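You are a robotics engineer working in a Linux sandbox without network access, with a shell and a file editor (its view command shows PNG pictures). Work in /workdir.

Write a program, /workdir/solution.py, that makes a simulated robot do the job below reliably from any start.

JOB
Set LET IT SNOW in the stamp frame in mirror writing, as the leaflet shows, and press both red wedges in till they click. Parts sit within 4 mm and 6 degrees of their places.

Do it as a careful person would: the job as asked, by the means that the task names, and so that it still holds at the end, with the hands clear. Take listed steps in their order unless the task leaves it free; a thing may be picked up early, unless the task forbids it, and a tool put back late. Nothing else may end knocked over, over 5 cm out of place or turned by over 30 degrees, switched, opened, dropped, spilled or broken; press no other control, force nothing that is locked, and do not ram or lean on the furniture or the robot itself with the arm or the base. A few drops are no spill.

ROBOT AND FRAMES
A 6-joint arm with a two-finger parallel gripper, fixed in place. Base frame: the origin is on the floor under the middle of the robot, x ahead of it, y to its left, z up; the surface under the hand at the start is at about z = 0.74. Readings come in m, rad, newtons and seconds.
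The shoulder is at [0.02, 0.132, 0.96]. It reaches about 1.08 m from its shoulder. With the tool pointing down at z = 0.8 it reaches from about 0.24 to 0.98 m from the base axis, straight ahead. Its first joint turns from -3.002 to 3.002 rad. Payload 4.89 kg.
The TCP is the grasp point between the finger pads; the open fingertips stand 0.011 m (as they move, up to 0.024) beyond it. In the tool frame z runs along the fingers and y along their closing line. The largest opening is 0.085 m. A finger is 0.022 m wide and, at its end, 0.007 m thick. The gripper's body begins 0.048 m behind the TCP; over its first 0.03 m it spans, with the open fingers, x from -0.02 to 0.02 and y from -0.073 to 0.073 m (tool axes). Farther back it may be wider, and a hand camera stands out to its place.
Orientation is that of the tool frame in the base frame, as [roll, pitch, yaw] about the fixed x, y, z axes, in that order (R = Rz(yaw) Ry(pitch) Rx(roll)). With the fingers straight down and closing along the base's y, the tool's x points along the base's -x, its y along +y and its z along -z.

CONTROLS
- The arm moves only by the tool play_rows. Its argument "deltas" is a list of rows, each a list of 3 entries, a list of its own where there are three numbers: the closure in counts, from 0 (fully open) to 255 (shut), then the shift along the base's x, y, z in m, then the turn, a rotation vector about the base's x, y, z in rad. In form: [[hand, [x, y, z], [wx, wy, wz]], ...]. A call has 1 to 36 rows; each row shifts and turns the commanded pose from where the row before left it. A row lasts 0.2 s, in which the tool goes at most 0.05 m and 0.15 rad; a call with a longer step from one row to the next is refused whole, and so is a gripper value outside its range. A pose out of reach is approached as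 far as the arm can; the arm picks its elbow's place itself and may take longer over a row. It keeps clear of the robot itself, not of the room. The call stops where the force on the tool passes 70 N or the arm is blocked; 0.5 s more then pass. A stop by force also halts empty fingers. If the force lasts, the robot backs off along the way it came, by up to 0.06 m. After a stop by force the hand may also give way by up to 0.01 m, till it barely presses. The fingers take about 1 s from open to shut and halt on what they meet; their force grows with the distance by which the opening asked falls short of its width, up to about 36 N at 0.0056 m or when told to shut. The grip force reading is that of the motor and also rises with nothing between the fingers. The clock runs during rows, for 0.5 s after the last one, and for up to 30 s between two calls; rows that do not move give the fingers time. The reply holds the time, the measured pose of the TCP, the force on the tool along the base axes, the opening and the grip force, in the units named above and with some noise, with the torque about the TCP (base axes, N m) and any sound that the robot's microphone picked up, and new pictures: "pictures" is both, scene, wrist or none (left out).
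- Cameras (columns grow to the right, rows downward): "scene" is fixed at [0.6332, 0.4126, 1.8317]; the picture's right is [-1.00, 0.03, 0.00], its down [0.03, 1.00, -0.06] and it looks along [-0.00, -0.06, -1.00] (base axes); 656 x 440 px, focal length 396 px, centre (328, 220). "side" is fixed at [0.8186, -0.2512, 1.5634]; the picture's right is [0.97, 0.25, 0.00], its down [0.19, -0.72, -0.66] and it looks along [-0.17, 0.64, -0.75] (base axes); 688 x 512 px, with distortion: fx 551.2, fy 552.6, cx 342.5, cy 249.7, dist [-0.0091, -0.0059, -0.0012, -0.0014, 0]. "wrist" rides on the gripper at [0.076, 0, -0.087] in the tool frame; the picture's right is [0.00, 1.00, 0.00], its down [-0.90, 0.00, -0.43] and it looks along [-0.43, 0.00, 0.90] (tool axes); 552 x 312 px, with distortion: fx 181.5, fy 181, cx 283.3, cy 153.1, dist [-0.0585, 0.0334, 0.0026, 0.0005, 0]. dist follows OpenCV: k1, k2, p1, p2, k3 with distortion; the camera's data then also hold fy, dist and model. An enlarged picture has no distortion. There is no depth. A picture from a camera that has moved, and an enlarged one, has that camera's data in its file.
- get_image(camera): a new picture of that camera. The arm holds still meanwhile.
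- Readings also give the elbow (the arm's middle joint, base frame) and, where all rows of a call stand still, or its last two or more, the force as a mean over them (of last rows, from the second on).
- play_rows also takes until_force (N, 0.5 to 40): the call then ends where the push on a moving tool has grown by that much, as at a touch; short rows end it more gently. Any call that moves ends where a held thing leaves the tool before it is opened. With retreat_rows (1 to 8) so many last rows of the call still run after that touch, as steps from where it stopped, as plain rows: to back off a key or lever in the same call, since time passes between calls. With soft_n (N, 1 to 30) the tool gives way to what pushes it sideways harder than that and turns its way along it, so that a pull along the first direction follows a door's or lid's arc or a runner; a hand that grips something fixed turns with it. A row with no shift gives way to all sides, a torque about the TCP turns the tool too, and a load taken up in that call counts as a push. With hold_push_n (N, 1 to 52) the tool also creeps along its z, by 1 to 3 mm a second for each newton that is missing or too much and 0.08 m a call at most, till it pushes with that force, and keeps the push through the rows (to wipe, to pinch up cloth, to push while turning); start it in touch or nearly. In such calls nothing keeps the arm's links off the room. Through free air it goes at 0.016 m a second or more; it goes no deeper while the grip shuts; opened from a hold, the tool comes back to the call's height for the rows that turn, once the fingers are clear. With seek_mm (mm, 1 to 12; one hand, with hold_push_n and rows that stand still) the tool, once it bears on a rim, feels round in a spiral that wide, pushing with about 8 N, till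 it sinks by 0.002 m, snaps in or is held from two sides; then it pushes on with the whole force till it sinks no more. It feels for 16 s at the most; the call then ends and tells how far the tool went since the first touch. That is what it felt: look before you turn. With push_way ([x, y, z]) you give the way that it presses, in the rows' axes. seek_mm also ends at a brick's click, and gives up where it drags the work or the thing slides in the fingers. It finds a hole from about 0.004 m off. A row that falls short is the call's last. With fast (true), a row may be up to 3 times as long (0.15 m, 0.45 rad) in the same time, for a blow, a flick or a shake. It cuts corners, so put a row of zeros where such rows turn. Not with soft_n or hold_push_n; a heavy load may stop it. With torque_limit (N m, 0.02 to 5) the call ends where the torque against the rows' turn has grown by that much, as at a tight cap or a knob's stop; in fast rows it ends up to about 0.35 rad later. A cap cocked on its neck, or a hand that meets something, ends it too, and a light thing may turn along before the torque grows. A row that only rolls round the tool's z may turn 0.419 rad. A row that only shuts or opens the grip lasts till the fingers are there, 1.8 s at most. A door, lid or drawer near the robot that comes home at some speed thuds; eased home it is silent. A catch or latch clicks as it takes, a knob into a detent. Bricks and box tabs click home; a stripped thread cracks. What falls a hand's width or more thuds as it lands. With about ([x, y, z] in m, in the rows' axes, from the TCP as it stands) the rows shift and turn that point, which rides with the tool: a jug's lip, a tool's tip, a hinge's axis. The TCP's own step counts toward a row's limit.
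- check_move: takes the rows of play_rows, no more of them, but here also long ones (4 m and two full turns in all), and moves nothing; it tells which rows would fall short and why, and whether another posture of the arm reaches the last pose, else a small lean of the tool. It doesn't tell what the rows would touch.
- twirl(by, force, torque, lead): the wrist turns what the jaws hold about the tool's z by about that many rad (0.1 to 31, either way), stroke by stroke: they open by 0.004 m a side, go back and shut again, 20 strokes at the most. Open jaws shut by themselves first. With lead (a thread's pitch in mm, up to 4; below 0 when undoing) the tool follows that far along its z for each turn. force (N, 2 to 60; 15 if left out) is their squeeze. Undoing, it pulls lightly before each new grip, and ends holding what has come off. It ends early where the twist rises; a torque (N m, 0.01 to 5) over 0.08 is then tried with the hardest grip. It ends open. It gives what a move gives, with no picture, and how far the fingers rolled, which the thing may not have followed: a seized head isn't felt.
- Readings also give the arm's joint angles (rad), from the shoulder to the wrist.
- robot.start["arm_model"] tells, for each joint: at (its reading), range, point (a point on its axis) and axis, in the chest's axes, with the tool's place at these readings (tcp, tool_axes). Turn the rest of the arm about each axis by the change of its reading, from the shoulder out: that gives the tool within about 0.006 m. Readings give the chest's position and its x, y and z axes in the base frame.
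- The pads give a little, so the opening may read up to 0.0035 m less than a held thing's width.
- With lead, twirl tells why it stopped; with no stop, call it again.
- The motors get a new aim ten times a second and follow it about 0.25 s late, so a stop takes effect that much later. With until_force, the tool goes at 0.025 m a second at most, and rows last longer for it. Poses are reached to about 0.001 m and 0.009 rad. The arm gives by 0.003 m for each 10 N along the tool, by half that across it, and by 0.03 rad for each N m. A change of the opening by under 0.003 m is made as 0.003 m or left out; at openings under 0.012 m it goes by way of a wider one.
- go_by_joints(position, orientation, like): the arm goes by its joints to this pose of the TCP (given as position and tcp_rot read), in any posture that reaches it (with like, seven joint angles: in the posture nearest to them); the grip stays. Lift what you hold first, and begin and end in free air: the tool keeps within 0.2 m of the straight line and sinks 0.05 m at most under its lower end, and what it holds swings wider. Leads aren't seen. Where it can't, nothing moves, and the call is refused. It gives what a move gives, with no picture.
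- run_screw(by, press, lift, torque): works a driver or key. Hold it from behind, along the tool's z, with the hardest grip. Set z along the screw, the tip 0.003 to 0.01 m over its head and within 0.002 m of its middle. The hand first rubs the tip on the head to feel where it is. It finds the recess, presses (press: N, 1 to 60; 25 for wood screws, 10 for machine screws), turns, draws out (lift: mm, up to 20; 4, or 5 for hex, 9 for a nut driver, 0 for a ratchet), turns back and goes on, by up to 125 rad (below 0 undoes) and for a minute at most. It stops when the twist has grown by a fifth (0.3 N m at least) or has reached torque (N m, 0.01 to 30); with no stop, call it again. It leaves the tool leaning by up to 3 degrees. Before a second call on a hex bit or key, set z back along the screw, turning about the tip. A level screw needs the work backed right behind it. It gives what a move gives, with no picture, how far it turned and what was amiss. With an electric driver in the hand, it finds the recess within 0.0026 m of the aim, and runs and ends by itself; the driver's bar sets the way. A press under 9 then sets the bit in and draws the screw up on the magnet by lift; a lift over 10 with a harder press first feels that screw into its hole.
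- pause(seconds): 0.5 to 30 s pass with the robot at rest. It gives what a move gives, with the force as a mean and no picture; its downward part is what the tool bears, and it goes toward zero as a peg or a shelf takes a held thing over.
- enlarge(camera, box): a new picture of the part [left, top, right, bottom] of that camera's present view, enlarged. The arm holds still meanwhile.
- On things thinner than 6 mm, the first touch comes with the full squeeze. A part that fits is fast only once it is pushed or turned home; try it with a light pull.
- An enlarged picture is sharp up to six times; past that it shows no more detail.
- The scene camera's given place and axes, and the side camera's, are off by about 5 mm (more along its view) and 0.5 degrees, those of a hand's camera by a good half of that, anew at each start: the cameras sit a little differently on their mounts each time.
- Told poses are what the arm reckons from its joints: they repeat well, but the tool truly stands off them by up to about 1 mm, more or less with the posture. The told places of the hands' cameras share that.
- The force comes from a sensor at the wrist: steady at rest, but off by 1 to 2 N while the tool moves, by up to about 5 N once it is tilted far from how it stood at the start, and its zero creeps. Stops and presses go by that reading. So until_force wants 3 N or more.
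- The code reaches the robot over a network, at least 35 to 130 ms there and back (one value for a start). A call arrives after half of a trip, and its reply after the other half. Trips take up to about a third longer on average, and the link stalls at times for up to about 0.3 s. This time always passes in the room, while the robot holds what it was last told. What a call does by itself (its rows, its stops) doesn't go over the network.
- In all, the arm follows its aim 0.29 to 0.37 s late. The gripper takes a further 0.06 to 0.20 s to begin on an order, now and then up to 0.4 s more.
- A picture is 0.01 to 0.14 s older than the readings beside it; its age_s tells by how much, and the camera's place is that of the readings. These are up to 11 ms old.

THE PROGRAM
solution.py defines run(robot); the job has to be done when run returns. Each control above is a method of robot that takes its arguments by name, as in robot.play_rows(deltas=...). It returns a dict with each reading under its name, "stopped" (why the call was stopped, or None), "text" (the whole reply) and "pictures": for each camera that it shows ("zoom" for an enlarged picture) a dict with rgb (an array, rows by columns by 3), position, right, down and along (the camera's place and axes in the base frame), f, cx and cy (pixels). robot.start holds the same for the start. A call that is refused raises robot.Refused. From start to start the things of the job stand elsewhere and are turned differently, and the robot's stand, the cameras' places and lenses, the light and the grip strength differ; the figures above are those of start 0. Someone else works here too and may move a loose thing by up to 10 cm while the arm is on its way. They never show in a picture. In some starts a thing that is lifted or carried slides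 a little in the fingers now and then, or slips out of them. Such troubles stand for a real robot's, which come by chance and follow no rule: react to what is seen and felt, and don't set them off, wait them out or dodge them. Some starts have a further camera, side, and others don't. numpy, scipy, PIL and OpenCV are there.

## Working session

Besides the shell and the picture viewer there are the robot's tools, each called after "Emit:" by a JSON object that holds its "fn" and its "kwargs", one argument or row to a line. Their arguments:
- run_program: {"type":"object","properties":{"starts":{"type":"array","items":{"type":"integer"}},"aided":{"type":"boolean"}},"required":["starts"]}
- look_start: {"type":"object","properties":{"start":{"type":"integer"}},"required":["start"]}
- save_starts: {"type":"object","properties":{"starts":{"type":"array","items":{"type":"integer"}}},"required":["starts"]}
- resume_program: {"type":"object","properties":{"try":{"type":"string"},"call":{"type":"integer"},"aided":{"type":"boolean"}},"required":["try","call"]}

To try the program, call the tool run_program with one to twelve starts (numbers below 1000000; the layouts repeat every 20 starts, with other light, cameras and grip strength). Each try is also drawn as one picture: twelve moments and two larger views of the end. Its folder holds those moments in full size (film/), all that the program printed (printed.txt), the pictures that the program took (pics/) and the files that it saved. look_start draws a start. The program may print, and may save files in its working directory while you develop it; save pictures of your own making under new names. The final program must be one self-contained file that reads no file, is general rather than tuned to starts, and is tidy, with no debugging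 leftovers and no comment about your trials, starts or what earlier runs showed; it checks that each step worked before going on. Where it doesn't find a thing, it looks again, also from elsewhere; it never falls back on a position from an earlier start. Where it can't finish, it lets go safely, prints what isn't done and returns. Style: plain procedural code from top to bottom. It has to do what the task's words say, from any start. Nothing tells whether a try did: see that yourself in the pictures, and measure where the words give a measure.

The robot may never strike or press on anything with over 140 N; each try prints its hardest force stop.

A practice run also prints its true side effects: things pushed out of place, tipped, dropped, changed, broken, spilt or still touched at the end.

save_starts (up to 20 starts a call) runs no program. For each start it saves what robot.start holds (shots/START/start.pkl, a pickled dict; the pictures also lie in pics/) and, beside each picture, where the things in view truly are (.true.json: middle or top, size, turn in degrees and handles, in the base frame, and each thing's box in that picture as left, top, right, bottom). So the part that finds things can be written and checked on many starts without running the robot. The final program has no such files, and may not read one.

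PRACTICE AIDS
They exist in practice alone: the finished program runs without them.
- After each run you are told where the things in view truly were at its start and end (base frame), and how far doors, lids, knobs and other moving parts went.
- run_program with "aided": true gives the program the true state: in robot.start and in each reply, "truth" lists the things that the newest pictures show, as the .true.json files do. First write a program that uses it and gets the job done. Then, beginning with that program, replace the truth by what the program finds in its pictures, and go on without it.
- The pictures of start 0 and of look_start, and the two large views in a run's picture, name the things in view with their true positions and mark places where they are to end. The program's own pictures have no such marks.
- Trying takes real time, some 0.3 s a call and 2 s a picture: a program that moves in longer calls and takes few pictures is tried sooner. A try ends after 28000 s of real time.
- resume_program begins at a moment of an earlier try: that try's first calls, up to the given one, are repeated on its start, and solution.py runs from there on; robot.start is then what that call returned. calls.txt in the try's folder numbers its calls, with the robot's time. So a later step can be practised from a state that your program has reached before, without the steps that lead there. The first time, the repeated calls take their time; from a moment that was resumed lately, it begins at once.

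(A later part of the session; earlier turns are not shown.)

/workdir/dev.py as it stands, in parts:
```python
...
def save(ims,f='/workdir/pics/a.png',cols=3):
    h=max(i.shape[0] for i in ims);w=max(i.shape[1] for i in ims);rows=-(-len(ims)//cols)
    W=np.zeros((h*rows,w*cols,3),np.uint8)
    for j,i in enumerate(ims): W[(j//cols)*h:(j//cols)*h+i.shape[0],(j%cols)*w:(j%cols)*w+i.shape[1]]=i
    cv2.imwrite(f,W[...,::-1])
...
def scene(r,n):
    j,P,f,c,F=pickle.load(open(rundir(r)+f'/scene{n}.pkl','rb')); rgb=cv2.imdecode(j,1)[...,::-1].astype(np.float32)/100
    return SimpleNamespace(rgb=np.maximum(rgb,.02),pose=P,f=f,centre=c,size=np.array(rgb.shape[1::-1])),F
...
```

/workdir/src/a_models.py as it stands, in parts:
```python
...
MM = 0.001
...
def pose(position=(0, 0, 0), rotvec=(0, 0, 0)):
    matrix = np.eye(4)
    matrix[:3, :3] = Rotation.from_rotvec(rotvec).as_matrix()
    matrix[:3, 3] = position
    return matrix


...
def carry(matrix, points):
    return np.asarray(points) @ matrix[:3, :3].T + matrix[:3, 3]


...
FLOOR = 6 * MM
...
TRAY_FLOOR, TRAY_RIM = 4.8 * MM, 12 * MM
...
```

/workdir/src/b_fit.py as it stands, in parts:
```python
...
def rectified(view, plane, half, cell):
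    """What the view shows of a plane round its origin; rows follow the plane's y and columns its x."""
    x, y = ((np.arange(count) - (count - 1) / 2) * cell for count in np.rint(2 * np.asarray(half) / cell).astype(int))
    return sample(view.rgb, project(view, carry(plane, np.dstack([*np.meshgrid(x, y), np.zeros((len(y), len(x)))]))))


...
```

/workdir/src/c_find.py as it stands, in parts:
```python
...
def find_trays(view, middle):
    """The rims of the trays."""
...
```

Emit:
{"fn": "run_program", "kwargs": {
  "starts": [23,25,26,27,28,29,30,31,32,33,34,35],
  "aided": true
}}

```text
start 23: the program ran to its end; ended at 631 s after 403 calls; force stops 0; side effects: none; picture: runs/022_start23/film.png
truly, at the start (base frame, m): stamp frame middle [0.623, 0.393, 0.749], turned 133.0 degrees; letter l stamp middle [0.393, 0.494, 0.759], turned 46.0 degrees; letter e stamp middle [0.842, 0.148, 0.759], turned -34.0 degrees; letter t stamp middle [0.309, 0.581, 0.759], turned 45.0 degrees; blank spacer middle [0.697, 0.14, 0.757], turned 138.0 degrees; letter i stamp middle [0.806, 0.113, 0.759], turned -131.0 degrees; letter t stamp middle [0.29, 0.487, 0.759], turned 125.0 degrees; snowflake stamp middle [0.43, 0.464, 0.759], turned -131.0 degrees; letter s stamp middle [0.788, 0.045, 0.759], turned 96.0 degrees; letter n stamp middle [0.351, 0.424, 0.759], turned -130.0 degrees; letter o stamp middle [0.7, 0.215, 0.759], turned 89.0 degrees; letter w stamp middle [0.368, 0.537, 0.759], turned -128.0 degrees; snowflake stamp middle [0.771, 0.218, 0.759], turned 128.0 degrees; spacing bar middle [0.432, 0.586, 0.752], turned -49.0 degrees; spacing bar middle [0.843, 0.233, 0.752], turned -37.0 degrees; locking wedge middle [0.475,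 0.482, 0.753], turned 76.0 degrees
truly, at the end (base frame, m): stamp frame middle [0.623, 0.393, 0.749], turned 133.0 degrees; letter l stamp middle [0.551, 0.41, 0.76], turned 133.0 degrees; letter e stamp middle [0.567, 0.392, 0.76], turned 133.0 degrees; letter t stamp middle [0.633, 0.321, 0.76], turned 133.0 degrees; blank spacer middle [0.6, 0.357, 0.758], turned 133.0 degrees; letter i stamp middle [0.616, 0.339, 0.76], turned 133.0 degrees; letter t stamp middle [0.584, 0.375, 0.76], turned 133.0 degrees; snowflake stamp middle [0.586, 0.442, 0.76], turned 133.0 degrees; letter s stamp middle [0.603, 0.425, 0.76], turned 133.0 degrees; letter n stamp middle [0.619, 0.407, 0.76], turned 133.0 degrees; letter o stamp middle [0.635, 0.39, 0.76], turned 133.0 degrees; letter w stamp middle [0.651, 0.372, 0.76], turned 133.0 degrees; snowflake stamp middle [0.669, 0.353, 0.76], turned 133.0 degrees; spacing bar middle [0.61, 0.381, 0.754], turned 133.0 degrees; spacing bar middle [0.647, 0.414, 0.754], turned -47.0 degrees; locking wedge middle [0.635, 0.453, 0.758], turned 132.0 degrees
Setback: the O is not where it was seen.

start 25: the program ran to its end; ended at 670 s after 389 calls; force stops 0; side effects: none; picture: runs/022_start25/film.png
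truly, at the start (base frame, m): stamp frame middle [0.668, 0.375, 0.749], turned -46.0 degrees; letter l stamp middle [0.384, 0.469, 0.759], turned 41.0 degrees; letter e stamp middle [0.865, 0.151, 0.759], turned 114.0 degrees; letter t stamp middle [0.426, 0.549, 0.759], turned 51.0 degrees; blank spacer middle [0.798, 0.218, 0.757], turned 137.0 degrees; letter i stamp middle [0.787, 0.173, 0.759], turned 47.0 degrees; letter t stamp middle [0.381, 0.537, 0.759], turned -49.0 degrees; snowflake stamp middle [0.439, 0.425, 0.759], turned -73.0 degrees; letter s stamp middle [0.859, 0.071, 0.759], turned -49.0 degrees; letter n stamp middle [0.489, 0.47, 0.759], turned -70.0 degrees; letter o stamp middle [0.829, 0.041, 0.759], turned -116.0 degrees; letter w stamp middle [0.473, 0.568, 0.759], turned 69.0 degrees; snowflake stamp middle [0.765, 0.1, 0.759], turned -46.0 degrees; spacing bar middle [0.523, 0.607, 0.752], turned -45.0 degrees; spacing bar middle [0.937, 0.203, 0.752], turned -44.0 degrees; locking wedge middle [0.595, 0.524, 0.757], turned 45.0 degrees
truly, at the end (base frame, m): stamp frame middle [0.668, 0.375, 0.749], turned -46.0 degrees; letter l stamp middle [0.74, 0.36, 0.76], turned -46.0 degrees; letter e stamp middle [0.724, 0.377, 0.76], turned -46.0 degrees; letter t stamp middle [0.707, 0.394, 0.76], turned -46.0 degrees; blank spacer middle [0.69, 0.412, 0.758], turned 134.0 degrees; letter i stamp middle [0.673, 0.429, 0.76], turned -46.0 degrees; letter t stamp middle [0.655, 0.447, 0.76], turned -46.0 degrees; snowflake stamp middle [0.706, 0.327, 0.76], turned -46.0 degrees; letter s stamp middle [0.689, 0.344, 0.76], turned -46.0 degrees; letter n stamp middle [0.673, 0.361, 0.76], turned 134.0 degrees; letter o stamp middle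 [0.656, 0.378, 0.76], turned 134.0 degrees; letter w stamp middle [0.639, 0.395, 0.76], turned -46.0 degrees; snowflake stamp middle [0.621, 0.414, 0.76], turned -46.0 degrees; spacing bar middle [0.646, 0.354, 0.754], turned -46.0 degrees; spacing bar middle [0.68, 0.387, 0.754], turned -46.0 degrees; locking wedge middle [0.658, 0.315, 0.758], turned -46.0 degrees
solution.py:1314: UserWarning: Gimbal lock detected. Setting third angle to zero since it is not possible to uniquely determine all angles.
  if after: after(r,b,*a,**k)

start 26: the program ran to its end; ended at 622 s after 383 calls; force stops 0; side effects: none; picture: runs/022_start26/film.png
truly, at the start (base frame, m): stamp frame middle [0.638, 0.502, 0.749], turned -49.0 degrees; letter l stamp middle [0.523, 0.586, 0.754], turned 166.0 degrees; letter e stamp middle [0.843, 0.232, 0.759], turned 169.0 degrees; letter t stamp middle [0.375, 0.643, 0.759], turned 131.0 degrees; blank spacer middle [0.705, 0.251, 0.757], turned 58.0 degrees; letter i stamp middle [0.744, 0.318, 0.759], turned -54.0 degrees; letter t stamp middle [0.31, 0.678, 0.759], turned -48.0 degrees; snowflake stamp middle [0.445, 0.612, 0.759], turned -123.0 degrees; letter s stamp middle [0.784, 0.221, 0.759], turned -46.0 degrees; letter n stamp middle [0.368, 0.566, 0.759], turned -23.0 degrees; letter o stamp middle [0.736, 0.368, 0.759], turned -41.0 degrees; letter w stamp middle [0.371, 0.743, 0.759], turned 72.0 degrees; snowflake stamp middle [0.689, 0.338, 0.759], turned 161.0 degrees; spacing bar middle [0.453, 0.748, 0.752], turned -45.0 degrees; spacing bar middle [0.85, 0.351, 0.752], turned -45.0 degrees; locking wedge middle [0.55, 0.681, 0.753], turned 97.0 degrees
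truly, at the end (base frame, m): stamp frame middle [0.638, 0.502, 0.749], turned -49.0 degrees; letter l stamp middle [0.709, 0.483, 0.76], turned -49.0 degrees; letter e stamp middle [0.694, 0.501, 0.76], turned -49.0 degrees; letter t stamp middle [0.678, 0.519, 0.76], turned -49.0 degrees; blank spacer middle [0.663, 0.538, 0.758], turned -49.0 degrees; letter i stamp middle [0.647, 0.556, 0.76], turned -49.0 degrees; letter t stamp middle [0.631, 0.575, 0.76], turned -49.0 degrees; snowflake stamp middle [0.594, 0.544, 0.76], turned 131.0 degrees; letter s stamp middle [0.657, 0.47, 0.76], turned -49.0 degrees; letter n stamp middle [0.642, 0.488, 0.76], turned -49.0 degrees; letter o stamp middle [0.626, 0.506, 0.76], turned -49.0 degrees; letter w stamp middle [0.61, 0.525, 0.76], turned -49.0 degrees; snowflake stamp middle [0.673, 0.452, 0.76], turned 131.0 degrees; spacing bar middle [0.651, 0.514, 0.754], turned 131.0 degrees; spacing bar middle [0.615, 0.482, 0.754], turned -49.0 degrees; locking wedge middle [0.624, 0.443, 0.758], turned 130.0 degrees

start 27: the program ran to its end; ended at 650 s after 427 calls; force stops 0; side effects: none; picture: runs/022_start27/film.png
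truly, at the start (base frame, m): stamp frame middle [0.663, 0.349, 0.749], turned -45.0 degrees; letter l stamp middle [0.391, 0.466, 0.759], turned -7.0 degrees; letter e stamp middle [0.75, 0.17, 0.759], turned -178.0 degrees; letter t stamp middle [0.431, 0.549, 0.759], turned -73.0 degrees; blank spacer middle [0.815, 0.164, 0.757], turned 129.0 degrees; letter i stamp middle [0.903, 0.192, 0.759], turned 103.0 degrees; letter t stamp middle [0.37, 0.55, 0.759], turned 34.0 degrees; snowflake stamp middle [0.513, 0.492, 0.759], turned -143.0 degrees; letter s stamp middle [0.813, 0.08, 0.759], turned 137.0 degrees; letter n stamp middle [0.557, 0.469, 0.759], turned 98.0 degrees; letter o stamp middle [0.736, 0.257, 0.754], turned 140.0 degrees; letter w stamp middle [0.645, 0.498, 0.754], turned 80.0 degrees; snowflake stamp middle [0.855, 0.028, 0.759], turned 61.0 degrees; spacing bar middle [0.479, 0.616, 0.752], turned -39.0 degrees; spacing bar middle [0.931, 0.23, 0.752], turned 144.0 degrees; locking wedge middle [0.592, 0.557, 0.753], turned 35.0 degrees
truly, at the end (base frame, m): stamp frame middle [0.616, 0.309, 0.749], turned -46.0 degrees; letter l stamp middle [0.689, 0.295, 0.76], turned -46.0 degrees; letter e stamp middle [0.672, 0.312, 0.76], turned -46.0 degrees; letter t stamp middle [0.604, 0.382, 0.76], turned -46.0 degrees; blank spacer middle [0.638, 0.347, 0.758], turned 134.0 degrees; letter i stamp middle [0.621, 0.364, 0.76], turned 134.0 degrees; letter t stamp middle [0.655, 0.329, 0.76], turned -46.0 degrees; snowflake stamp middle [0.57, 0.348, 0.76], turned 134.0 degrees; letter s stamp middle [0.637, 0.279, 0.76], turned 134.0 degrees; letter n stamp middle [0.621, 0.296, 0.76], turned -46.0 degrees; letter o stamp middle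 [0.604, 0.313, 0.76], turned 134.0 degrees; letter w stamp middle [0.587, 0.331, 0.76], turned -46.0 degrees; snowflake stamp middle [0.654, 0.262, 0.76], turned 134.0 degrees; spacing bar middle [0.629, 0.322, 0.754], turned -46.0 degrees; spacing bar middle [0.593, 0.288, 0.754], turned 135.0 degrees; locking wedge middle [0.606, 0.25, 0.758], turned 134.0 degrees
Setback: the frame was not seen clearly.

start 28: the program ran to its end; ended at 653 s after 389 calls; force stops 0; side effects: none; picture: runs/022_start28/film.png
truly, at the start (base frame, m): stamp frame middle [0.489, 0.409, 0.749], turned -25.0 degrees; letter l stamp middle [0.339, 0.613, 0.759], turned -41.0 degrees; letter e stamp middle [0.807, 0.207, 0.759], turned 49.0 degrees; letter t stamp middle [0.307, 0.704, 0.759], turned 95.0 degrees; blank spacer middle [0.72, 0.245, 0.757], turned 85.0 degrees; letter i stamp middle [0.805, 0.268, 0.759], turned -10.0 degrees; letter t stamp middle [0.248, 0.657, 0.759], turned -7.0 degrees; snowflake stamp middle [0.427, 0.601, 0.759], turned -43.0 degrees; letter s stamp middle [0.749, 0.174, 0.759], turned -42.0 degrees; letter n stamp middle [0.486, 0.652, 0.759], turned -6.0 degrees; letter o stamp middle [0.664, 0.311, 0.759], turned 78.0 degrees; letter w stamp middle [0.365, 0.655, 0.759], turned -158.0 degrees; snowflake stamp middle [0.653, 0.252, 0.759], turned -44.0 degrees; spacing bar middle [0.413, 0.715, 0.752], turned -47.0 degrees; spacing bar middle [0.807, 0.321, 0.752], turned -40.0 degrees; locking wedge middle [0.546, 0.61, 0.748], turned -133.0 degrees
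truly, at the end (base frame, m): stamp frame middle [0.489, 0.409, 0.749], turned -25.0 degrees; letter l stamp middle [0.562, 0.422, 0.76], turned -25.0 degrees; letter e stamp middle [0.54, 0.432, 0.76], turned -25.0 degrees; letter t stamp middle [0.518, 0.442, 0.76], turned -25.0 degrees; blank spacer middle [0.497, 0.452, 0.758], turned -25.0 degrees; letter i stamp middle [0.475, 0.462, 0.76], turned -25.0 degrees; letter t stamp middle [0.452, 0.472, 0.76], turned -25.0 degrees; snowflake stamp middle [0.542, 0.378, 0.76], turned -25.0 degrees; letter s stamp middle [0.52, 0.388, 0.76], turned -25.0 degrees; letter n stamp middle [0.498, 0.398, 0.76], turned -25.0 degrees; letter o stamp middle [0.477, 0.408, 0.76], turned -25.0 degrees; letter w stamp middle [0.455, 0.418, 0.76], turned -25.0 degrees; snowflake stamp middle [0.432, 0.429, 0.76], turned -25.0 degrees; spacing bar middle [0.476, 0.381, 0.754], turned 155.0 degrees; spacing bar middle [0.497, 0.425, 0.754], turned -25.0 degrees; locking wedge middle [0.436, 0.38, 0.758], turned 155.0 degrees

start 29: the program ran to its end; ended at 567 s after 367 calls; force stops 0; side effects: none; picture: runs/022_start29/film.png
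truly, at the start (base frame, m): stamp frame middle [0.646, 0.357, 0.749], turned -46.0 degrees; letter l stamp middle [0.442, 0.446, 0.759], turned -25.0 degrees; letter e stamp middle [0.862, 0.04, 0.759], turned 72.0 degrees; letter t stamp middle [0.354, 0.551, 0.759], turned -168.0 degrees; blank spacer middle [0.851, 0.133, 0.757], turned 39.0 degrees; letter i stamp middle [0.776, 0.138, 0.759], turned -102.0 degrees; letter t stamp middle [0.396, 0.395, 0.759], turned 71.0 degrees; snowflake stamp middle [0.327, 0.497, 0.759], turned 56.0 degrees; letter s stamp middle [0.746, 0.034, 0.759], turned 130.0 degrees; letter n stamp middle [0.468, 0.398, 0.759], turned -154.0 degrees; letter o stamp middle [0.708, 0.226, 0.754], turned -30.0 degrees; letter w stamp middle [0.474, 0.511, 0.759], turned -128.0 degrees; snowflake stamp middle [0.691, 0.096, 0.759], turned 60.0 degrees; spacing bar middle [0.496, 0.566, 0.752], turned -58.0 degrees; spacing bar middle [0.89, 0.151, 0.752], turned -50.0 degrees; locking wedge middle [0.554, 0.492, 0.757], turned 46.0 degrees
truly, at the end (base frame, m): stamp frame middle [0.646, 0.357, 0.749], turned -46.0 degrees; letter l stamp middle [0.719, 0.341, 0.76], turned -46.0 degrees; letter e stamp middle [0.702, 0.359, 0.76], turned -46.0 degrees; letter t stamp middle [0.686, 0.376, 0.76], turned -46.0 degrees; blank spacer middle [0.669, 0.393, 0.758], turned -46.0 degrees; letter i stamp middle [0.653, 0.411, 0.76], turned 134.0 degrees; letter t stamp middle [0.635, 0.429, 0.76], turned -46.0 degrees; snowflake stamp middle [0.684, 0.308, 0.76], turned -46.0 degrees; letter s stamp middle [0.668, 0.326, 0.76], turned 134.0 degrees; letter n stamp middle [0.651, 0.343, 0.76], turned 134.0 degrees; letter o stamp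 middle [0.634, 0.36, 0.76], turned -46.0 degrees; letter w stamp middle [0.618, 0.378, 0.76], turned -46.0 degrees; snowflake stamp middle [0.601, 0.396, 0.76], turned -46.0 degrees; spacing bar middle [0.66, 0.369, 0.754], turned 134.0 degrees; spacing bar middle [0.624, 0.336, 0.754], turned -46.0 degrees; locking wedge middle [0.586, 0.349, 0.758], turned -46.0 degrees
Setback: the part slipped out of the fingers.

start 30: the program ran to its end; ended at 615 s after 389 calls; force stops 0; side effects: none; picture: runs/022_start30/film.png
truly, at the start (base frame, m): stamp frame middle [0.654, 0.419, 0.749], turned -41.0 degrees; letter l stamp middle [0.464, 0.564, 0.759], turned 74.0 degrees; letter e stamp middle [0.908, 0.207, 0.759], turned -174.0 degrees; letter t stamp middle [0.4, 0.644, 0.759], turned 110.0 degrees; blank spacer middle [0.793, 0.296, 0.757], turned 38.0 degrees; letter i stamp middle [0.949, 0.281, 0.759], turned -120.0 degrees; letter t stamp middle [0.349, 0.617, 0.759], turned 84.0 degrees; snowflake stamp middle [0.589, 0.64, 0.759], turned 132.0 degrees; letter s stamp middle [0.86, 0.112, 0.759], turned -71.0 degrees; letter n stamp middle [0.472, 0.492, 0.759], turned -138.0 degrees; letter o stamp middle [0.723, 0.312, 0.754], turned -52.0 degrees; letter w stamp middle [0.409, 0.522, 0.759], turned 37.0 degrees; snowflake stamp middle [0.881, 0.253, 0.759], turned -15.0 degrees; spacing bar middle [0.505, 0.723, 0.752], turned 131.0 degrees; spacing bar middle [0.855, 0.289, 0.752], turned -129.0 degrees; locking wedge middle [0.44, 0.618, 0.753], turned -126.0 degrees
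truly, at the end (base frame, m): stamp frame middle [0.654, 0.419, 0.749], turned -41.0 degrees; letter l stamp middle [0.728, 0.411, 0.76], turned -41.0 degrees; letter e stamp middle [0.71, 0.427, 0.76], turned -41.0 degrees; letter t stamp middle [0.636, 0.491, 0.76], turned -41.0 degrees; blank spacer middle [0.674, 0.458, 0.758], turned -41.0 degrees; letter i stamp middle [0.656, 0.474, 0.76], turned 139.0 degrees; letter t stamp middle [0.692, 0.442, 0.76], turned -41.0 degrees; snowflake stamp middle [0.606, 0.454, 0.76], turned 139.0 degrees; letter s stamp middle [0.678, 0.39, 0.76], turned -41.0 degrees; letter n stamp middle [0.66, 0.406, 0.76], turned 139.0 degrees; letter o stamp middle [0.642, 0.422, 0.76], turned -41.0 degrees; letter w stamp middle [0.624, 0.438, 0.76], turned -41.0 degrees; snowflake stamp middle [0.696, 0.375, 0.76], turned -41.0 degrees; spacing bar middle [0.635, 0.396, 0.754], turned -41.0 degrees; spacing bar middle [0.666, 0.433, 0.754], turned 139.0 degrees; locking wedge middle [0.649, 0.359, 0.758], turned 139.0 degrees

start 31: the program ran to its end; ended at 620 s after 375 calls; force stops 0; side effects: none; picture: runs/022_start31/film.png
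truly, at the start (base frame, m): stamp frame middle [0.597, -0.217, 0.749], turned -92.0 degrees; letter l stamp middle [0.528, 0.047, 0.759], turned 1.0 degrees; letter e stamp middle [0.618, -0.573, 0.759], turned -33.0 degrees; letter t stamp middle [0.672, -0.081, 0.754], turned 87.0 degrees; blank spacer middle [0.506, -0.478, 0.757], turned -11.0 degrees; letter i stamp middle [0.647, -0.451, 0.759], turned 100.0 degrees; letter t stamp middle [0.577, 0.061, 0.759], turned -153.0 degrees; snowflake stamp middle [0.646, -0.01, 0.759], turned 4.0 degrees; letter s stamp middle [0.594, -0.442, 0.759], turned 105.0 degrees; letter n stamp middle [0.517, 0.147, 0.759], turned 49.0 degrees; letter o stamp middle [0.676, -0.336, 0.754], turned -135.0 degrees; letter w stamp middle [0.535, 0.004, 0.759], turned -91.0 degrees; snowflake stamp middle [0.576, -0.394, 0.759], turned 56.0 degrees; spacing bar middle [0.693, 0.085, 0.752], turned -90.0 degrees; spacing bar middle [0.699, -0.503, 0.752], turned -90.0 degrees; locking wedge middle [0.7, -0.021, 0.753], turned -141.0 degrees
truly, at the end (base frame, m): stamp frame middle [0.597, -0.217, 0.749], turned -92.0 degrees; letter l stamp middle [0.637, -0.28, 0.76], turned -92.0 degrees; letter e stamp middle [0.638, -0.256, 0.76], turned -92.0 degrees; letter t stamp middle [0.641, -0.159, 0.76], turned -92.0 degrees; blank spacer middle [0.64, -0.208, 0.758], turned -92.0 degrees; letter i stamp middle [0.64, -0.183, 0.76], turned 88.0 degrees; letter t stamp middle [0.639, -0.232, 0.76], turned -92.0 degrees; snowflake stamp middle [0.589, -0.278, 0.76], turned -92.0 degrees; letter s stamp middle [0.59, -0.254, 0.76], turned 88.0 degrees; letter n stamp middle [0.591, -0.23, 0.76], turned -92.0 degrees; letter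 o stamp middle [0.592, -0.206, 0.76], turned 88.0 degrees; letter w stamp middle [0.592, -0.182, 0.76], turned -92.0 degrees; snowflake stamp middle [0.593, -0.157, 0.76], turned 88.0 degrees; spacing bar middle [0.615, -0.217, 0.754], turned -92.0 degrees; spacing bar middle [0.567, -0.216, 0.754], turned -92.0 degrees; locking wedge middle [0.547, -0.251, 0.758], turned 88.0 degrees

start 32: the program ran to its end; ended at 637 s after 397 calls; force stops 0; side effects: none; picture: runs/022_start32/film.png
truly, at the start (base frame, m): stamp frame middle [0.635, 0.316, 0.749], turned 83.0 degrees; letter l stamp middle [0.468, 0.673, 0.759], turned -37.0 degrees; letter e stamp middle [0.92, 0.148, 0.759], turned -84.0 degrees; letter t stamp middle [0.442, 0.629, 0.759], turned 140.0 degrees; blank spacer middle [0.805, 0.117, 0.757], turned -47.0 degrees; letter i stamp middle [0.846, 0.017, 0.759], turned 111.0 degrees; letter t stamp middle [0.417, 0.567, 0.759], turned -153.0 degrees; snowflake stamp middle [0.554, 0.52, 0.759], turned -112.0 degrees; letter s stamp middle [0.809, 0.062, 0.759], turned 174.0 degrees; letter n stamp middle [0.509, 0.422, 0.759], turned 71.0 degrees; letter o stamp middle [0.833, 0.217, 0.759], turned -131.0 degrees; letter w stamp middle [0.442, 0.466, 0.759], turned 14.0 degrees; snowflake stamp middle [0.877, 0.183, 0.759], turned -163.0 degrees; spacing bar middle [0.554, 0.587, 0.752], turned 141.0 degrees; spacing bar middle [0.933, 0.199, 0.752], turned -49.0 degrees; locking wedge middle [0.343, 0.519, 0.753], turned -52.0 degrees
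truly, at the end (base frame, m): stamp frame middle [0.635, 0.316, 0.749], turned 83.0 degrees; letter l stamp middle [0.601, 0.382, 0.76], turned 83.0 degrees; letter e stamp middle [0.598, 0.358, 0.76], turned 83.0 degrees; letter t stamp middle [0.595, 0.334, 0.76], turned 83.0 degrees; blank spacer middle [0.592, 0.31, 0.758], turned 83.0 degrees; letter i stamp middle [0.589, 0.286, 0.76], turned -97.0 degrees; letter t stamp middle [0.586, 0.26, 0.76], turned 83.0 degrees; snowflake stamp middle [0.649, 0.376, 0.76], turned -97.0 degrees; letter s stamp middle [0.646, 0.352, 0.76], turned -97.0 degrees; letter n stamp middle [0.643, 0.328, 0.76], turned 83.0 degrees; letter o stamp middle [0.64, 0.304, 0.76], turned -97.0 degrees; letter w stamp middle [0.637, 0.28, 0.76], turned 83.0 degrees; snowflake stamp middle [0.634, 0.255, 0.76], turned -97.0 degrees; spacing bar middle [0.666, 0.312, 0.754], turned -97.0 degrees; spacing bar middle [0.617, 0.318, 0.754], turned 83.0 degrees; locking wedge middle [0.679, 0.274, 0.758], turned -97.0 degrees

start 33: the program ran to its end; ended at 651 s after 389 calls; force stops 0; side effects: none; picture: runs/022_start33/film.png
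truly, at the start (base frame, m): stamp frame middle [0.615, -0.21, 0.749], turned -91.0 degrees; letter l stamp middle [0.539, 0.045, 0.759], turned 157.0 degrees; letter e stamp middle [0.657, -0.413, 0.759], turned 166.0 degrees; letter t stamp middle [0.605, 0.009, 0.759], turned -59.0 degrees; blank spacer middle [0.63, -0.589, 0.757], turned -88.0 degrees; letter i stamp middle [0.624, -0.521, 0.759], turned -8.0 degrees; letter t stamp middle [0.532, 0.119, 0.759], turned 34.0 degrees; snowflake stamp middle [0.609, 0.134, 0.759], turned 164.0 degrees; letter s stamp middle [0.528, -0.558, 0.759], turned 45.0 degrees; letter n stamp middle [0.597, -0.042, 0.759], turned 170.0 degrees; letter o stamp middle [0.511, -0.394, 0.759], turned -56.0 degrees; letter w stamp middle [0.626, 0.063, 0.759], turned 43.0 degrees; snowflake stamp middle [0.581, -0.34, 0.754], turned 11.0 degrees; spacing bar middle [0.7, 0.072, 0.752], turned -82.0 degrees; spacing bar middle [0.706, -0.509, 0.752], turned -88.0 degrees; locking wedge middle [0.68, 0.0, 0.753], turned 97.0 degrees
truly, at the end (base frame, m): stamp frame middle [0.615, -0.21, 0.749], turned -91.0 degrees; letter l stamp middle [0.655, -0.272, 0.76], turned -91.0 degrees; letter e stamp middle [0.656, -0.248, 0.76], turned -91.0 degrees; letter t stamp middle [0.656, -0.224, 0.76], turned -91.0 degrees; blank spacer middle [0.657, -0.2, 0.758], turned -91.0 degrees; letter i stamp middle [0.657, -0.176, 0.76], turned -91.0 degrees; letter t stamp middle [0.658, -0.151, 0.76], turned -91.0 degrees; snowflake stamp middle [0.607, -0.271, 0.76], turned 89.0 degrees; letter s stamp middle [0.608, -0.247, 0.76], turned 89.0 degrees; letter n stamp middle [0.608, -0.223, 0.76], turned 89.0 degrees; letter o stamp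 middle [0.609, -0.199, 0.76], turned -91.0 degrees; letter w stamp middle [0.609, -0.175, 0.76], turned -91.0 degrees; snowflake stamp middle [0.61, -0.15, 0.76], turned -91.0 degrees; spacing bar middle [0.585, -0.209, 0.754], turned -91.0 degrees; spacing bar middle [0.633, -0.21, 0.754], turned -91.0 degrees; locking wedge middle [0.565, -0.245, 0.758], turned -92.0 degrees

start 34: the program ran to its end; ended at 728 s after 458 calls; force stops 0; side effects: none; picture: runs/022_start34/film.png
truly, at the start (base frame, m): stamp frame middle [0.464, 0.389, 0.749], turned 48.0 degrees; letter l stamp middle [0.291, 0.495, 0.759], turned -14.0 degrees; letter e stamp middle [0.685, 0.112, 0.759], turned -16.0 degrees; letter t stamp middle [0.264, 0.68, 0.759], turned -130.0 degrees; blank spacer middle [0.547, 0.291, 0.752], turned -157.0 degrees; letter i stamp middle [0.648, 0.393, 0.754], turned -133.0 degrees; letter t stamp middle [0.21, 0.551, 0.759], turned -93.0 degrees; snowflake stamp middle [0.375, 0.584, 0.759], turned -29.0 degrees; letter s stamp middle [0.665, 0.206, 0.759], turned 72.0 degrees; letter n stamp middle [0.331, 0.554, 0.759], turned 19.0 degrees; letter o stamp middle [0.638, 0.311, 0.759], turned 65.0 degrees; letter w stamp middle [0.323, 0.652, 0.759], turned -103.0 degrees; snowflake stamp middle [0.721, 0.368, 0.759], turned 45.0 degrees; spacing bar middle [0.334, 0.692, 0.752], turned -33.0 degrees; spacing bar middle [0.781, 0.194, 0.752], turned 44.0 degrees; locking wedge middle [0.256, 0.639, 0.753], turned -46.0 degrees
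truly, at the end (base frame, m): stamp frame middle [0.464, 0.389, 0.749], turned 48.0 degrees; letter l stamp middle [0.473, 0.463, 0.76], turned 48.0 degrees; letter e stamp middle [0.457, 0.445, 0.76], turned 48.0 degrees; letter t stamp middle [0.441, 0.427, 0.76], turned 48.0 degrees; blank spacer middle [0.425, 0.409, 0.758], turned -132.0 degrees; letter i stamp middle [0.409, 0.391, 0.76], turned -132.0 degrees; letter t stamp middle [0.393, 0.373, 0.76], turned 48.0 degrees; snowflake stamp middle [0.509, 0.431, 0.76], turned -132.0 degrees; letter s stamp middle [0.493, 0.413, 0.76], turned 48.0 degrees; letter n stamp middle [0.477, 0.395, 0.76], turned 48.0 degrees; letter o stamp middle [0.461, 0.377, 0.76], turned 48.0 degrees; letter w stamp middle [0.445, 0.359, 0.76], turned 48.0 degrees; snowflake stamp middle [0.428, 0.34, 0.76], turned 48.0 degrees; spacing bar middle [0.451, 0.401, 0.754], turned -132.0 degrees; spacing bar middle [0.487, 0.37, 0.754], turned 48.0 degrees; locking wedge middle [0.476, 0.33, 0.758], turned -132.0 degrees
Setback: the E does not go down into its place.
Setback: the S is not where it was seen.
Setback: the S is not where it was seen.

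start 35: the program ran to its end; ended at 659 s after 389 calls; force stops 0; side effects: none; picture: runs/022_start35/film.png
truly, at the start (base frame, m): stamp frame middle [0.723, 0.401, 0.749], turned 149.0 degrees; letter l stamp middle [0.474, 0.544, 0.759], turned 28.0 degrees; letter e stamp middle [0.865, 0.078, 0.759], turned 142.0 degrees; letter t stamp middle [0.511, 0.613, 0.759], turned 176.0 degrees; blank spacer middle [0.962, 0.123, 0.757], turned 37.0 degrees; letter i stamp middle [0.872, 0.297, 0.759], turned -131.0 degrees; letter t stamp middle [0.44, 0.574, 0.759], turned -35.0 degrees; snowflake stamp middle [0.55, 0.571, 0.759], turned 49.0 degrees; letter s stamp middle [0.889, 0.13, 0.759], turned 143.0 degrees; letter n stamp middle [0.594, 0.523, 0.759], turned 88.0 degrees; letter o stamp middle [0.841, 0.251, 0.759], turned -41.0 degrees; letter w stamp middle [0.524, 0.379, 0.754], turned 90.0 degrees; snowflake stamp middle [0.753, 0.172, 0.759], turned 171.0 degrees; spacing bar middle [0.542, 0.65, 0.752], turned -33.0 degrees; spacing bar middle [0.955, 0.235, 0.752], turned -45.0 degrees; locking wedge middle [0.455, 0.483, 0.753], turned 101.0 degrees
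truly, at the end (base frame, m): stamp frame middle [0.723, 0.401, 0.749], turned 149.0 degrees; letter l stamp middle [0.649, 0.397, 0.76], turned 149.0 degrees; letter e stamp middle [0.669, 0.385, 0.76], turned 149.0 degrees; letter t stamp middle [0.753, 0.334, 0.76], turned 149.0 degrees; blank spacer middle [0.71, 0.36, 0.758], turned -31.0 degrees; letter i stamp middle [0.731, 0.347, 0.76], turned 149.0 degrees; letter t stamp middle [0.69, 0.372, 0.76], turned 149.0 degrees; snowflake stamp middle [0.674, 0.438, 0.76], turned -31.0 degrees; letter s stamp middle [0.694, 0.426, 0.76], turned 149.0 degrees; letter n stamp middle [0.715, 0.413, 0.76], turned -31.0 degrees; letter o stamp middle [0.735, 0.401, 0.76], turned -31.0 degrees; letter w stamp middle [0.756, 0.388, 0.76], turned 149.0 degrees; snowflake stamp middle [0.777, 0.375, 0.76], turned 149.0 degrees; spacing bar middle [0.739, 0.428, 0.754], turned -31.0 degrees; spacing bar middle [0.713, 0.386, 0.754], turned -31.0 degrees; locking wedge middle [0.717, 0.462, 0.758], turned -31.0 degrees
```

```bash
cd /workdir; for s in 27 29 34; do echo "--- $s"; grep -n -B7 -A3 '!!' runs/022_start$s/trace.txt | cut -c1-230; done; echo; grep -h "heard" runs/022_start*/trace.txt | cut -c8-60 | sort | uniq -c
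```

```text
--- 27
1-   8.7 sight [662.5 342.4 746.0 | 0.0 0.0 -44.6] [115.7 116.9 110. ] vs stamp frame d=[-0.5 -6.6 -3. ] yaw 0.4
2-  16.1   feel True short [  0.5   0.2 -21.8] F [-0.2 -0.1  0.5] tips [-0.5 -0.2 11.8]
3-  17.5 floor 758.0888821217782
4:  35.7 !! calibrate Setback the frame was not seen clearly
5-  48.4 sight [615.0 303.3 746.0 | 0.0 0.0 -45.3] [114.7 116.1 108.9] vs stamp frame d=[-1.  -5.7 -3. ] yaw 0.7
6-  58.6   feel True short [-0.1 -1.3 -9.8] F [-0.3  0.3  0.5] tips [ 0.1  1.3 -0.2]
7-  60.0 floor 746.0759118580954
--- 29
6-  40.9 survey [('W', 0.99), ('T', 0.99), ('snowflake', 0.98), ('E', 0.98), ('snowflake', 0.98), ('N', 0.98), ('S', 0.97), ('L', 0.97), ('I', 0.96), ('O', 0.95), ('T', 0.91), ('blank', 0.93), ('bar', 0.99), ('bar', 0.96), ('wedge
7-  40.9 == fill L [61.2 42.0 12.5 | 0.0 0.0 0.0]
8-  40.9  plan 0.1s grip [0.0 0.0 25.7 | -180.0 0.0 -90.0] cost 0.7 w 24 room 8.5 wrist -0.5 seat
9-  52.8  inspect #26 L 0.33 [442.5 446.3 757.0 | 0.0 0.0 -24.9] moved [ 0.8 -0.2  0. ] vs letter l stamp d=[ 0.5  0.3 -2. ] yaw 0.1
10-  52.8  plan 0.1s grip [0.0 -0.0 25.7 | -180.0 0.0 -90.0] cost 0.7 w 24 room 8.0 wrist -0.5 seat
11-  59.3   feel False short [ 0.6 -0.   0.6] F [-0.   0.1  0. ] tips [-206.2  -85.3   12.2]
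12-  60.8  picked w 24.0 [0.2, 0.0, 0.3]
13:  64.4 !! play Setback the part slipped out of the fingers
14-  67.7 survey [('T', 0.99), ('snowflake', 0.98), ('W', 0.98), ('E', 0.98), ('snowflake', 0.98), ('N', 0.98), ('S', 0.98), ('I', 0.95), ('O', 0.94), ('T', 0.87), ('L', 0.8), ('blank', 0.94), ('bar', 0.98), ('bar', 0.97), ('wedge
15-  67.7 == fill L [61.2 42.0 12.5 | 0.0 0.0 0.0]
16-  77.4  plan 0.1s grip [0.0 -0.0 25.7 | 180.0 0.0 -90.0] cost 0.7 w 24 room 14.4 wrist -0.5 seat
--- 34
30- 111.7  load #34 0.94 d [ 0.1  0.  -0.2] [ 0.  -0.3  0. ] vs letter e stamp d=[ 0.4 -0.8 -0.4] yaw -0.1
31- 116.7   feel True short [ 0.1  0.  -2.5] F [0.2 0.2 1. ] held [34.7 40.5 16.0 | -0.0 -0.3 -0.1]
32- 117.6  load #35 0.92 d [-0.  0. -0.] [-0.  -0.1  0. ] vs letter e stamp d=[-0.1 -0.2 -1. ] yaw -0.1
33- 121.2   feel True short [  0.1  -0.2 -18.3] F [ 0.1  0.2 -0.7] held [37.6 40.8 31.8 | 0.4 0.2 0.4]
34- 122.1  load #36 0.96 d [ 0.2  0.  -0.4] [ 0. -0.  0.] vs letter e stamp d=[-0.6 -1.   0.3] yaw 0.4
35- 127.1   feel True short [-0.4  0.1 -3. ] F [ 0.1 -0.1  0.6] held [34.2 40.4 16.5 | -0.1 -0.0 -0.1]
36- 128.1  load #37 0.96 d [-0.2 -0.   0.6] [-0.   0.2  0. ] vs letter e stamp d=[-0.2 -0.  -0.7] yaw -0.1
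37: 128.1 !! fill Setback the E does not go down into its place
38- 131.4  load #38 0.96 d [-0.1 -0.   0.1] [ 0. -0. -0.] vs letter e stamp d=[ 0.4  0.  -1.2] yaw 0.1
39- 135.5   feel True short [-0.   0.2 -5.1] F [-0.5 -0.5  0.9] held [-144.9 69.8 6.6 | 0.0 -0.3 -17.8]
40- 141.6 survey [('T', 0.99), ('snowflake', 0.99), ('snowflake', 0.99), ('N', 0.99), ('S', 0.97), ('O', 0.96), ('E', 0.93), ('T', 0.88), ('W', 0.87), ('I', 0.79), ('blank', 0.74), ('bar', 0.94), ('bar', 0.93), ('wedge', 0.99), ('
--
123- 369.1  load #76 0.98 d [-0.3  0.2 -0.1] [ 0.  -0.4 -0. ] vs snowflake stamp d=[ 0.8 -0.1 -0.5] yaw 0.1
124- 374.1   feel False short [-0.3 -0.6 -1.1] F [0.  0.3 0. ] held [60.0 -6.9 14.6 | 0.0 -0.1 -0.2]
125- 376.0   feel True short [3.7 0.  0.1] F [-0.9 -0.  -0.2] held [61.1 -7.4 13.7 | 0.0 -0.1 -0.1]
126- 378.1   feel True short [-0.1  2.7 -0.2] F [-0.9 -0.5  0. ] held [61.2 -5.2 13.9 | -0.2 0.0 -0.1]
127- 383.6  seat snowflake #77 0.97 [-0.2 0.7 -0.0 | 0.0 0.0 -0.3] vs snowflake stamp d=[ 0.4 -0.2 -1. ] yaw -0.5
128- 383.6 == fill S [37.2 -6.0 12.5 | 0.0 0.0 0.0]
129- 383.6  plan 0.1s grip [0.0 0.0 25.2 | -180.0 0.0 -180.0] cost 0.7 w 30 room 14.6 wrist -1.1 seat
130: 387.8 !! inspect Setback the S is not where it was seen
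131- 391.5 survey [('N', 0.99), ('snowflake', 0.98), ('S', 0.97), ('O', 0.96), ('W', 0.9), ('bar', 0.93), ('wedge', 0.99), ('wedge', 0.86)] trays 1 leaflet 1 stage [314.8 328.5 740.5]
132- 391.5 == fill S [37.2 -6.0 12.5 | 0.0 0.0 0.0]
133- 391.5  plan 0.1s grip [-0.0 0.0 25.2 | 180.0 0.0 180.0] cost 0.7 w 30 room 14.6 wrist -1.1 seat
134: 401.5 !! inspect Setback the S is not where it was seen
135- 405.0 survey [('N', 0.99), ('snowflake', 0.97), ('S', 0.97), ('O', 0.96), ('W', 0.9), ('bar', 0.93), ('wedge', 0.86), ('wedge', 0.67)] trays 2 leaflet 1 stage [398.  242.  740.5]
136- 405.0 == fill S [37.2 -6.0 12.5 | 0.0 0.0 0.0]
137- 405.0  plan 0.1s grip [-0.0 -0.0 25.2 | -180.0 0.0 -180.0] cost 0.7 w 30 room 14.6 wrist -1.1 seat

      1   play False {'heard': 'snap'} stopped in row 17: the
      1   play False {'heard': 'snap'} stopped in row 18: the
      9   play False {'heard': 'snap'} stopped in row 19: the
      9   play False {'heard': 'snap'} stopped in row 20: the
      3   play False {'heard': 'snap'} stopped in row 21: the
      1   play False {'heard': 'snap'} stopped in row 22: the
```

```bash
cd /workdir && sed -n '7,31p;41,56p;137,142p' runs/022_start34/trace.txt | cut -c1-200; sed -n '16,26p' runs/022_start29/trace.txt | cut -c1-200; cat show.py; ls runs/022_start34/pics | head -5;  ls runs/022_start34/pics | wc -l
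```

```text
  46.0 == fill L [61.2 42.0 12.5 | 0.0 0.0 0.0]
  46.0  plan 0.1s grip [0.0 0.0 25.2 | 180.0 0.0 180.0] cost 0.7 w 30 room 7.4 wrist 1.1 seat
  59.5  inspect #26 L 0.45 [291.9 495.2 757.8 | 0.0 0.0 -14.4] moved [-0.8 -1.   0. ] vs letter l stamp d=[ 0.9  0.2 -1.2] yaw -0.4
  59.5  plan 0.1s grip [0.0 0.0 25.2 | 180.0 0.0 180.0] cost 0.7 w 30 room 7.4 wrist 1.1 seat
  66.5   feel False short [-0.4 -0.3 -0.4] F [-0.2  0.5  0.4] tips [-36.1 199.4  12.7]
  68.2  picked w 30.0 [-0.4, -0.1, 0.9]
  72.4  frame #27 0.82 d [0.3 0.5 0.0 | 0.0 0.0 -0.2]
  72.4  load #28 0.98 d [ 0.1  0.1 -0.3] [ 0.  -0.1 -0. ] vs letter l stamp d=[ 0.   0.1 -0.7] yaw -0.2
  77.4   feel False short [-0.4 -0.1 -0.1] F [-0.7 -0.5  0.2] held [59.9 40.6 13.6 | -0.1 0.3 0.0]
  79.0   feel True short [ 4.3 -0.1  0.1] F [-1.1 -0.2 -0.1] held [60.3 40.6 13.4 | -0.0 0.5 0.2]
  80.9   feel True short [-0.   3.4 -0.3] F [-0.8  0.   0. ] held [60.4 42.3 13.7 | 0.1 0.2 0.2]
  86.4  seat L #29 0.96 [-1.0 0.1 0.0 | 0.0 0.0 0.0] vs letter l stamp d=[ 0.5 -0.3 -1. ] yaw -0.2
  86.4 == fill E [37.2 42.0 12.5 | 0.0 0.0 0.0]
  86.4  plan 0.1s grip [0.0 0.0 25.2 | -180.0 0.0 -180.0] cost 0.7 w 30 room 14.6 wrist 0.2 seat
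  89.6  inspect #30 E 0.61 [688.7 112.2 753.0 | 0.0 0.0 -16.5] moved [3.1 0.7 0. ] vs letter e stamp d=[ 3.7  0.2 -6. ] yaw -0.5
  89.6  plan 0.1s grip [0.0 0.0 25.2 | -180.0 0.0 -180.0] cost 0.7 w 30 room 14.6 wrist 0.3 seat
  95.7   feel False short [-0.3  0.5  0.1] F [-0.6 -0.2 -0.3] tips [ -54.3 -353.4    7.4]
  97.4  picked w 30.0 [-1.1, -0.2, 0.1]
 102.0  frame #31 0.76 d [-0.7 -0.1 0.0 | 0.0 0.0 0.2]
 102.0  load #32 0.97 d [ 2.8  0.1 -5.1] [ 0.  -0.5 -0. ] vs letter e stamp d=[ 0.6 -0.3 -0.6] yaw -0.1
 106.1   feel True short [ -0.5   0.1 -14.4] F [-0.3  0.   0.2] held [36.2 40.4 27.9 | -0.1 0.0 -0.2]
 107.0  load #33 0.95 d [ 0.1  0.  -0.2] [ 0. -0. -0.] vs letter e stamp d=[-0.2  0.   0.1] yaw -0.2
 110.7   feel True short [ -0.    0.4 -14.5] F [-0.1  0.7 -0.3] held [36.7 40.1 28.0 | -0.0 0.0 -0.1]
 111.7  load #34 0.94 d [ 0.1  0.  -0.2] [ 0.  -0.3  0. ] vs letter e stamp d=[ 0.4 -0.8 -0.4] yaw -0.1
 116.7   feel True short [ 0.1  0.  -2.5] F [0.2 0.2 1. ] held [34.7 40.5 16.0 | -0.0 -0.3 -0.1]
 141.6 == fill E [37.2 42.0 12.5 | 0.0 0.0 0.0]
 152.0  plan 0.1s grip [-0.0 0.0 25.2 | 180.0 0.0 180.0] cost 0.7 w 30 room 14.6 wrist 0.1 seat
 154.7  inspect #48 E 0.44 [315.2 328.1 753.0 | 0.0 0.0 29.8] moved [-0.1 -0.8  0. ] vs letter e stamp d=[ 0.2  0.1 -1. ] yaw -0.2
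 154.7  plan 0.1s grip [0.0 -0.0 25.2 | -180.0 0.0 -180.0] cost 0.7 w 30 room 14.6 wrist 0.1 seat
 160.5   feel False short [0.2 0.5 0.1] F [ 0.1 -0.4 -0.1] tips [-145.1   68.9    7.4]
 162.1  picked w 30.0 [0.2, -0.1, 0.1]
 165.4  frame #49 0.76 d [0.1 -0.0 0.0 | 0.0 0.0 0.1]
 165.4  load #50 0.98 d [0.3 0.1 0.2] [ 0.  -0.4 -0. ] vs letter e stamp d=[ 0.1 -0.3 -1.1] yaw -0.2
 170.4   feel False short [-0.3 -0.2 -1.2] F [1.  0.2 0.4] held [35.9 40.7 14.7 | 0.1 0.3 -0.2]
 172.2   feel True short [ 3.6  0.1 -0.5] F [-0.7 -0.1  0. ] held [37.1 40.5 14.3 | 0.1 0.3 -0.2]
 174.0   feel True short [ 0.1  3.4 -0.3] F [-0.3 -0.1 -0.4] held [36.9 41.9 14.6 | -0.2 0.4 -0.2]
 179.7  seat E #51 0.94 [-0.8 -0.1 -0.0 | 0.0 0.0 -0.2] vs letter e stamp d=[ 0.2  0.3 -1. ] yaw -0.1
 179.7 == fill T [13.2 42.0 12.5 | 0.0 0.0 0.0]
 179.7  plan 0.1s grip [0.0 0.0 25.2 | 180.0 0.0 -0.0] cost 0.7 w 30 room 12.3 wrist 0.2 seat
 182.3  inspect #52 T 0.36 [265.1 680.2 757.8 | 0.0 0.0 -130.9] moved [-1.1 -1.3  0. ] vs letter t stamp d=[ 1.1  0.2 -1.2] yaw -0.9
 182.3  plan 0.1s grip [0.0 0.0 25.2 | -180.0 0.0 0.0] cost 0.7 w 30 room 12.3 wrist 0.2 seat
 405.0  plan 0.1s grip [-0.0 -0.0 25.2 | -180.0 0.0 -180.0] cost 0.7 w 30 room 14.6 wrist -1.1 seat
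 419.4  inspect #98 S 0.54 [666.1 205.5 757.8 | 0.0 0.0 72.0] moved [1.5 0.9 0. ] vs letter s stamp d=[ 1.1 -0.5 -1.2] yaw -0.0
 419.4  plan 0.1s grip [-0.0 -0.0 25.2 | 180.0 0.0 180.0] cost 0.7 w 30 room 14.6 wrist -1.1 seat
 425.7   feel False short [-0.4  0.5  0. ] F [ 0.   0.4 -0.3] tips [  -0.1 -273.2   12.3]
 427.3  picked w 30.0 [-0.5, -0.5, -0.2]
 431.0  frame #99 0.84 d [-0.3 0.2 0.0 | 0.0 0.0 0.3]
  77.4  plan 0.1s grip [0.0 -0.0 25.7 | 180.0 0.0 -90.0] cost 0.7 w 24 room 14.4 wrist -0.5 seat
  81.6  inspect #36 L 0.43 [662.3 361.5 758.2 | 0.0 0.0 -42.8] moved [0.3 0.  0. ] vs letter l stamp d=[ 0.3 -0.5 -1.8] yaw 0.2
  81.6  plan 0.1s grip [0.0 -0.0 25.7 | 180.0 0.0 -90.0] cost 0.7 w 24 room 14.4 wrist -0.5 seat
  88.1   feel False short [ 0.  -0.3 -0. ] F [-0.1  0.2  0.1] tips [ 7.4 15.7 14. ]
  89.7  picked w 24.0 [0.0, 0.1, 0.0]
  92.2  frame #37 0.88 d [0.6 0.4 0.0 | 0.0 0.0 -0.0]
  92.2  load #38 0.99 d [ 0.2 -0.1 -0.1] [-0.  -0.3  0. ] vs letter l stamp d=[ 0.6  0.1 -0.8] yaw -0.1
  97.1   feel False short [ 0.6  0.  -0.1] F [-0.1  0.1 -0.2] held [59.2 40.4 13.6 | -0.2 -0.1 -0.2]
  98.8   feel True short [ 3.8 -0.4 -0.4] F [-1.1  0.2 -0.1] held [60.8 40.8 13.9 | -0.1 -0.0 -0.2]
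 100.5   feel True short [0.1 4.2 0.1] F [-0.2 -0.8 -0.5] held [60.7 41.6 13.8 | -0.2 -0.1 -0.2]
 105.6  seat L #39 0.96 [-0.5 -0.2 0.0 | 0.0 0.0 -0.1] vs letter l stamp d=[-0.  -0.  -1.8] yaw -0.5
exec(open('/workdir/dev.py').read())
import sys
V=views(sys.argv[1]); ns=[int(a) for a in sys.argv[2:]]
save([draw(V[n].rgb,V[n].view,[(V[n].shape,V[n].where,'%d %s'%(n,V[n].tag))]) for n in ns],cols=min(3,len(ns)))
000_scene.json
000_scene.png
000_side.json
000_side.png
000_wrist.json
286
```

```bash
cd /workdir && grep -n "^[0-9]* 38[78]\.\|^[0-9]* 40[01]\.\|^[0-9]* 41[89]\." runs/022_start34/calls.txt | head -12; ls runs/022_start34/pics | grep png | sed -n '80,106p' | tr '\n' ' '; sed -n 6p runs/022_start34/trace.txt | cut -c250-400; grep -h "survey" runs/022_start*/trace.txt | sed 's/.*trays/trays/' | cut -c1-18 | sort | uniq -c
```

```text
248:248 387.8 s play_rows
249:249 387.9 s enlarge
261:261 401.5 s play_rows
262:262 401.6 s enlarge
274:274 419.4 s play_rows
275:275 419.5 s enlarge
265_zoom.png 273_zoom.png 274_zoom.png 283_zoom.png 285_zoom.png 287_scene.png 288_zoom.png 289_zoom.png 290_zoom.png 291_zoom.png 292_zoom.png 293_zoom.png 294_zoom.png 295_zoom.png 296_zoom.png 298_zoom.png 300_scene.png 301_zoom.png 302_zoom.png 303_zoom.png 304_zoom.png 305_zoom.png 306_zoom.png 307_zoom.png 308_zoom.png 309_zoom.png 311_zoom.png 87)] trays 1 leaflet 1 stage [314.7 328.4 740.5]
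      3 trays 1 leaflet 1 
     14 trays 2 leaflet 1 
```

```bash
cd /workdir && cat > t11.py <<'EOF'
exec(open('/workdir/dev.py').read())
import sys
ims=[]
for r,n in [('022_start34',1),('022_start34',3)]:
    v,F=scene(r,n)
    mid=F[:3,3]-Z*FLOOR
    im=np.uint8(np.clip(rectified(v,pose(mid+Z*TRAY_RIM),(.45,.45),1.25*MM)*110,0,255))
    for t in find_trays(v,mid):
        c=(carry(t.pose,np.array([[1,1,0],[-1,1,0],[-1,-1,0],[1,-1,0]])*t.shape.half)-mid)[:,:2]/(1.25*MM)+360
        cv2.polylines(im,[np.int32(c)],True,(255,255,0),1)
    ims.append(im)
save(ims,cols=2)
EOF
python3 t11.py; grep -l "trays 1" runs/022*/trace.txt; python3 -c "
import cv2,numpy as np
a=[cv2.imread('/workdir/runs/022_start34/pics/%s_zoom.png'%n) for n in (285,298,311)]
cv2.imwrite('/workdir/pics/b.png',np.hstack([cv2.resize(i,(552,312)) for i in a]))"
```

```text
runs/022_start34/trace.txtTraceback (most recent call last):
  File "/workdir/t11.py", line 6, in <module>
    mid=F[:3,3]-Z*FLOOR
        ~^^^^^^
TypeError: 'NoneType' object is not subscriptable
```

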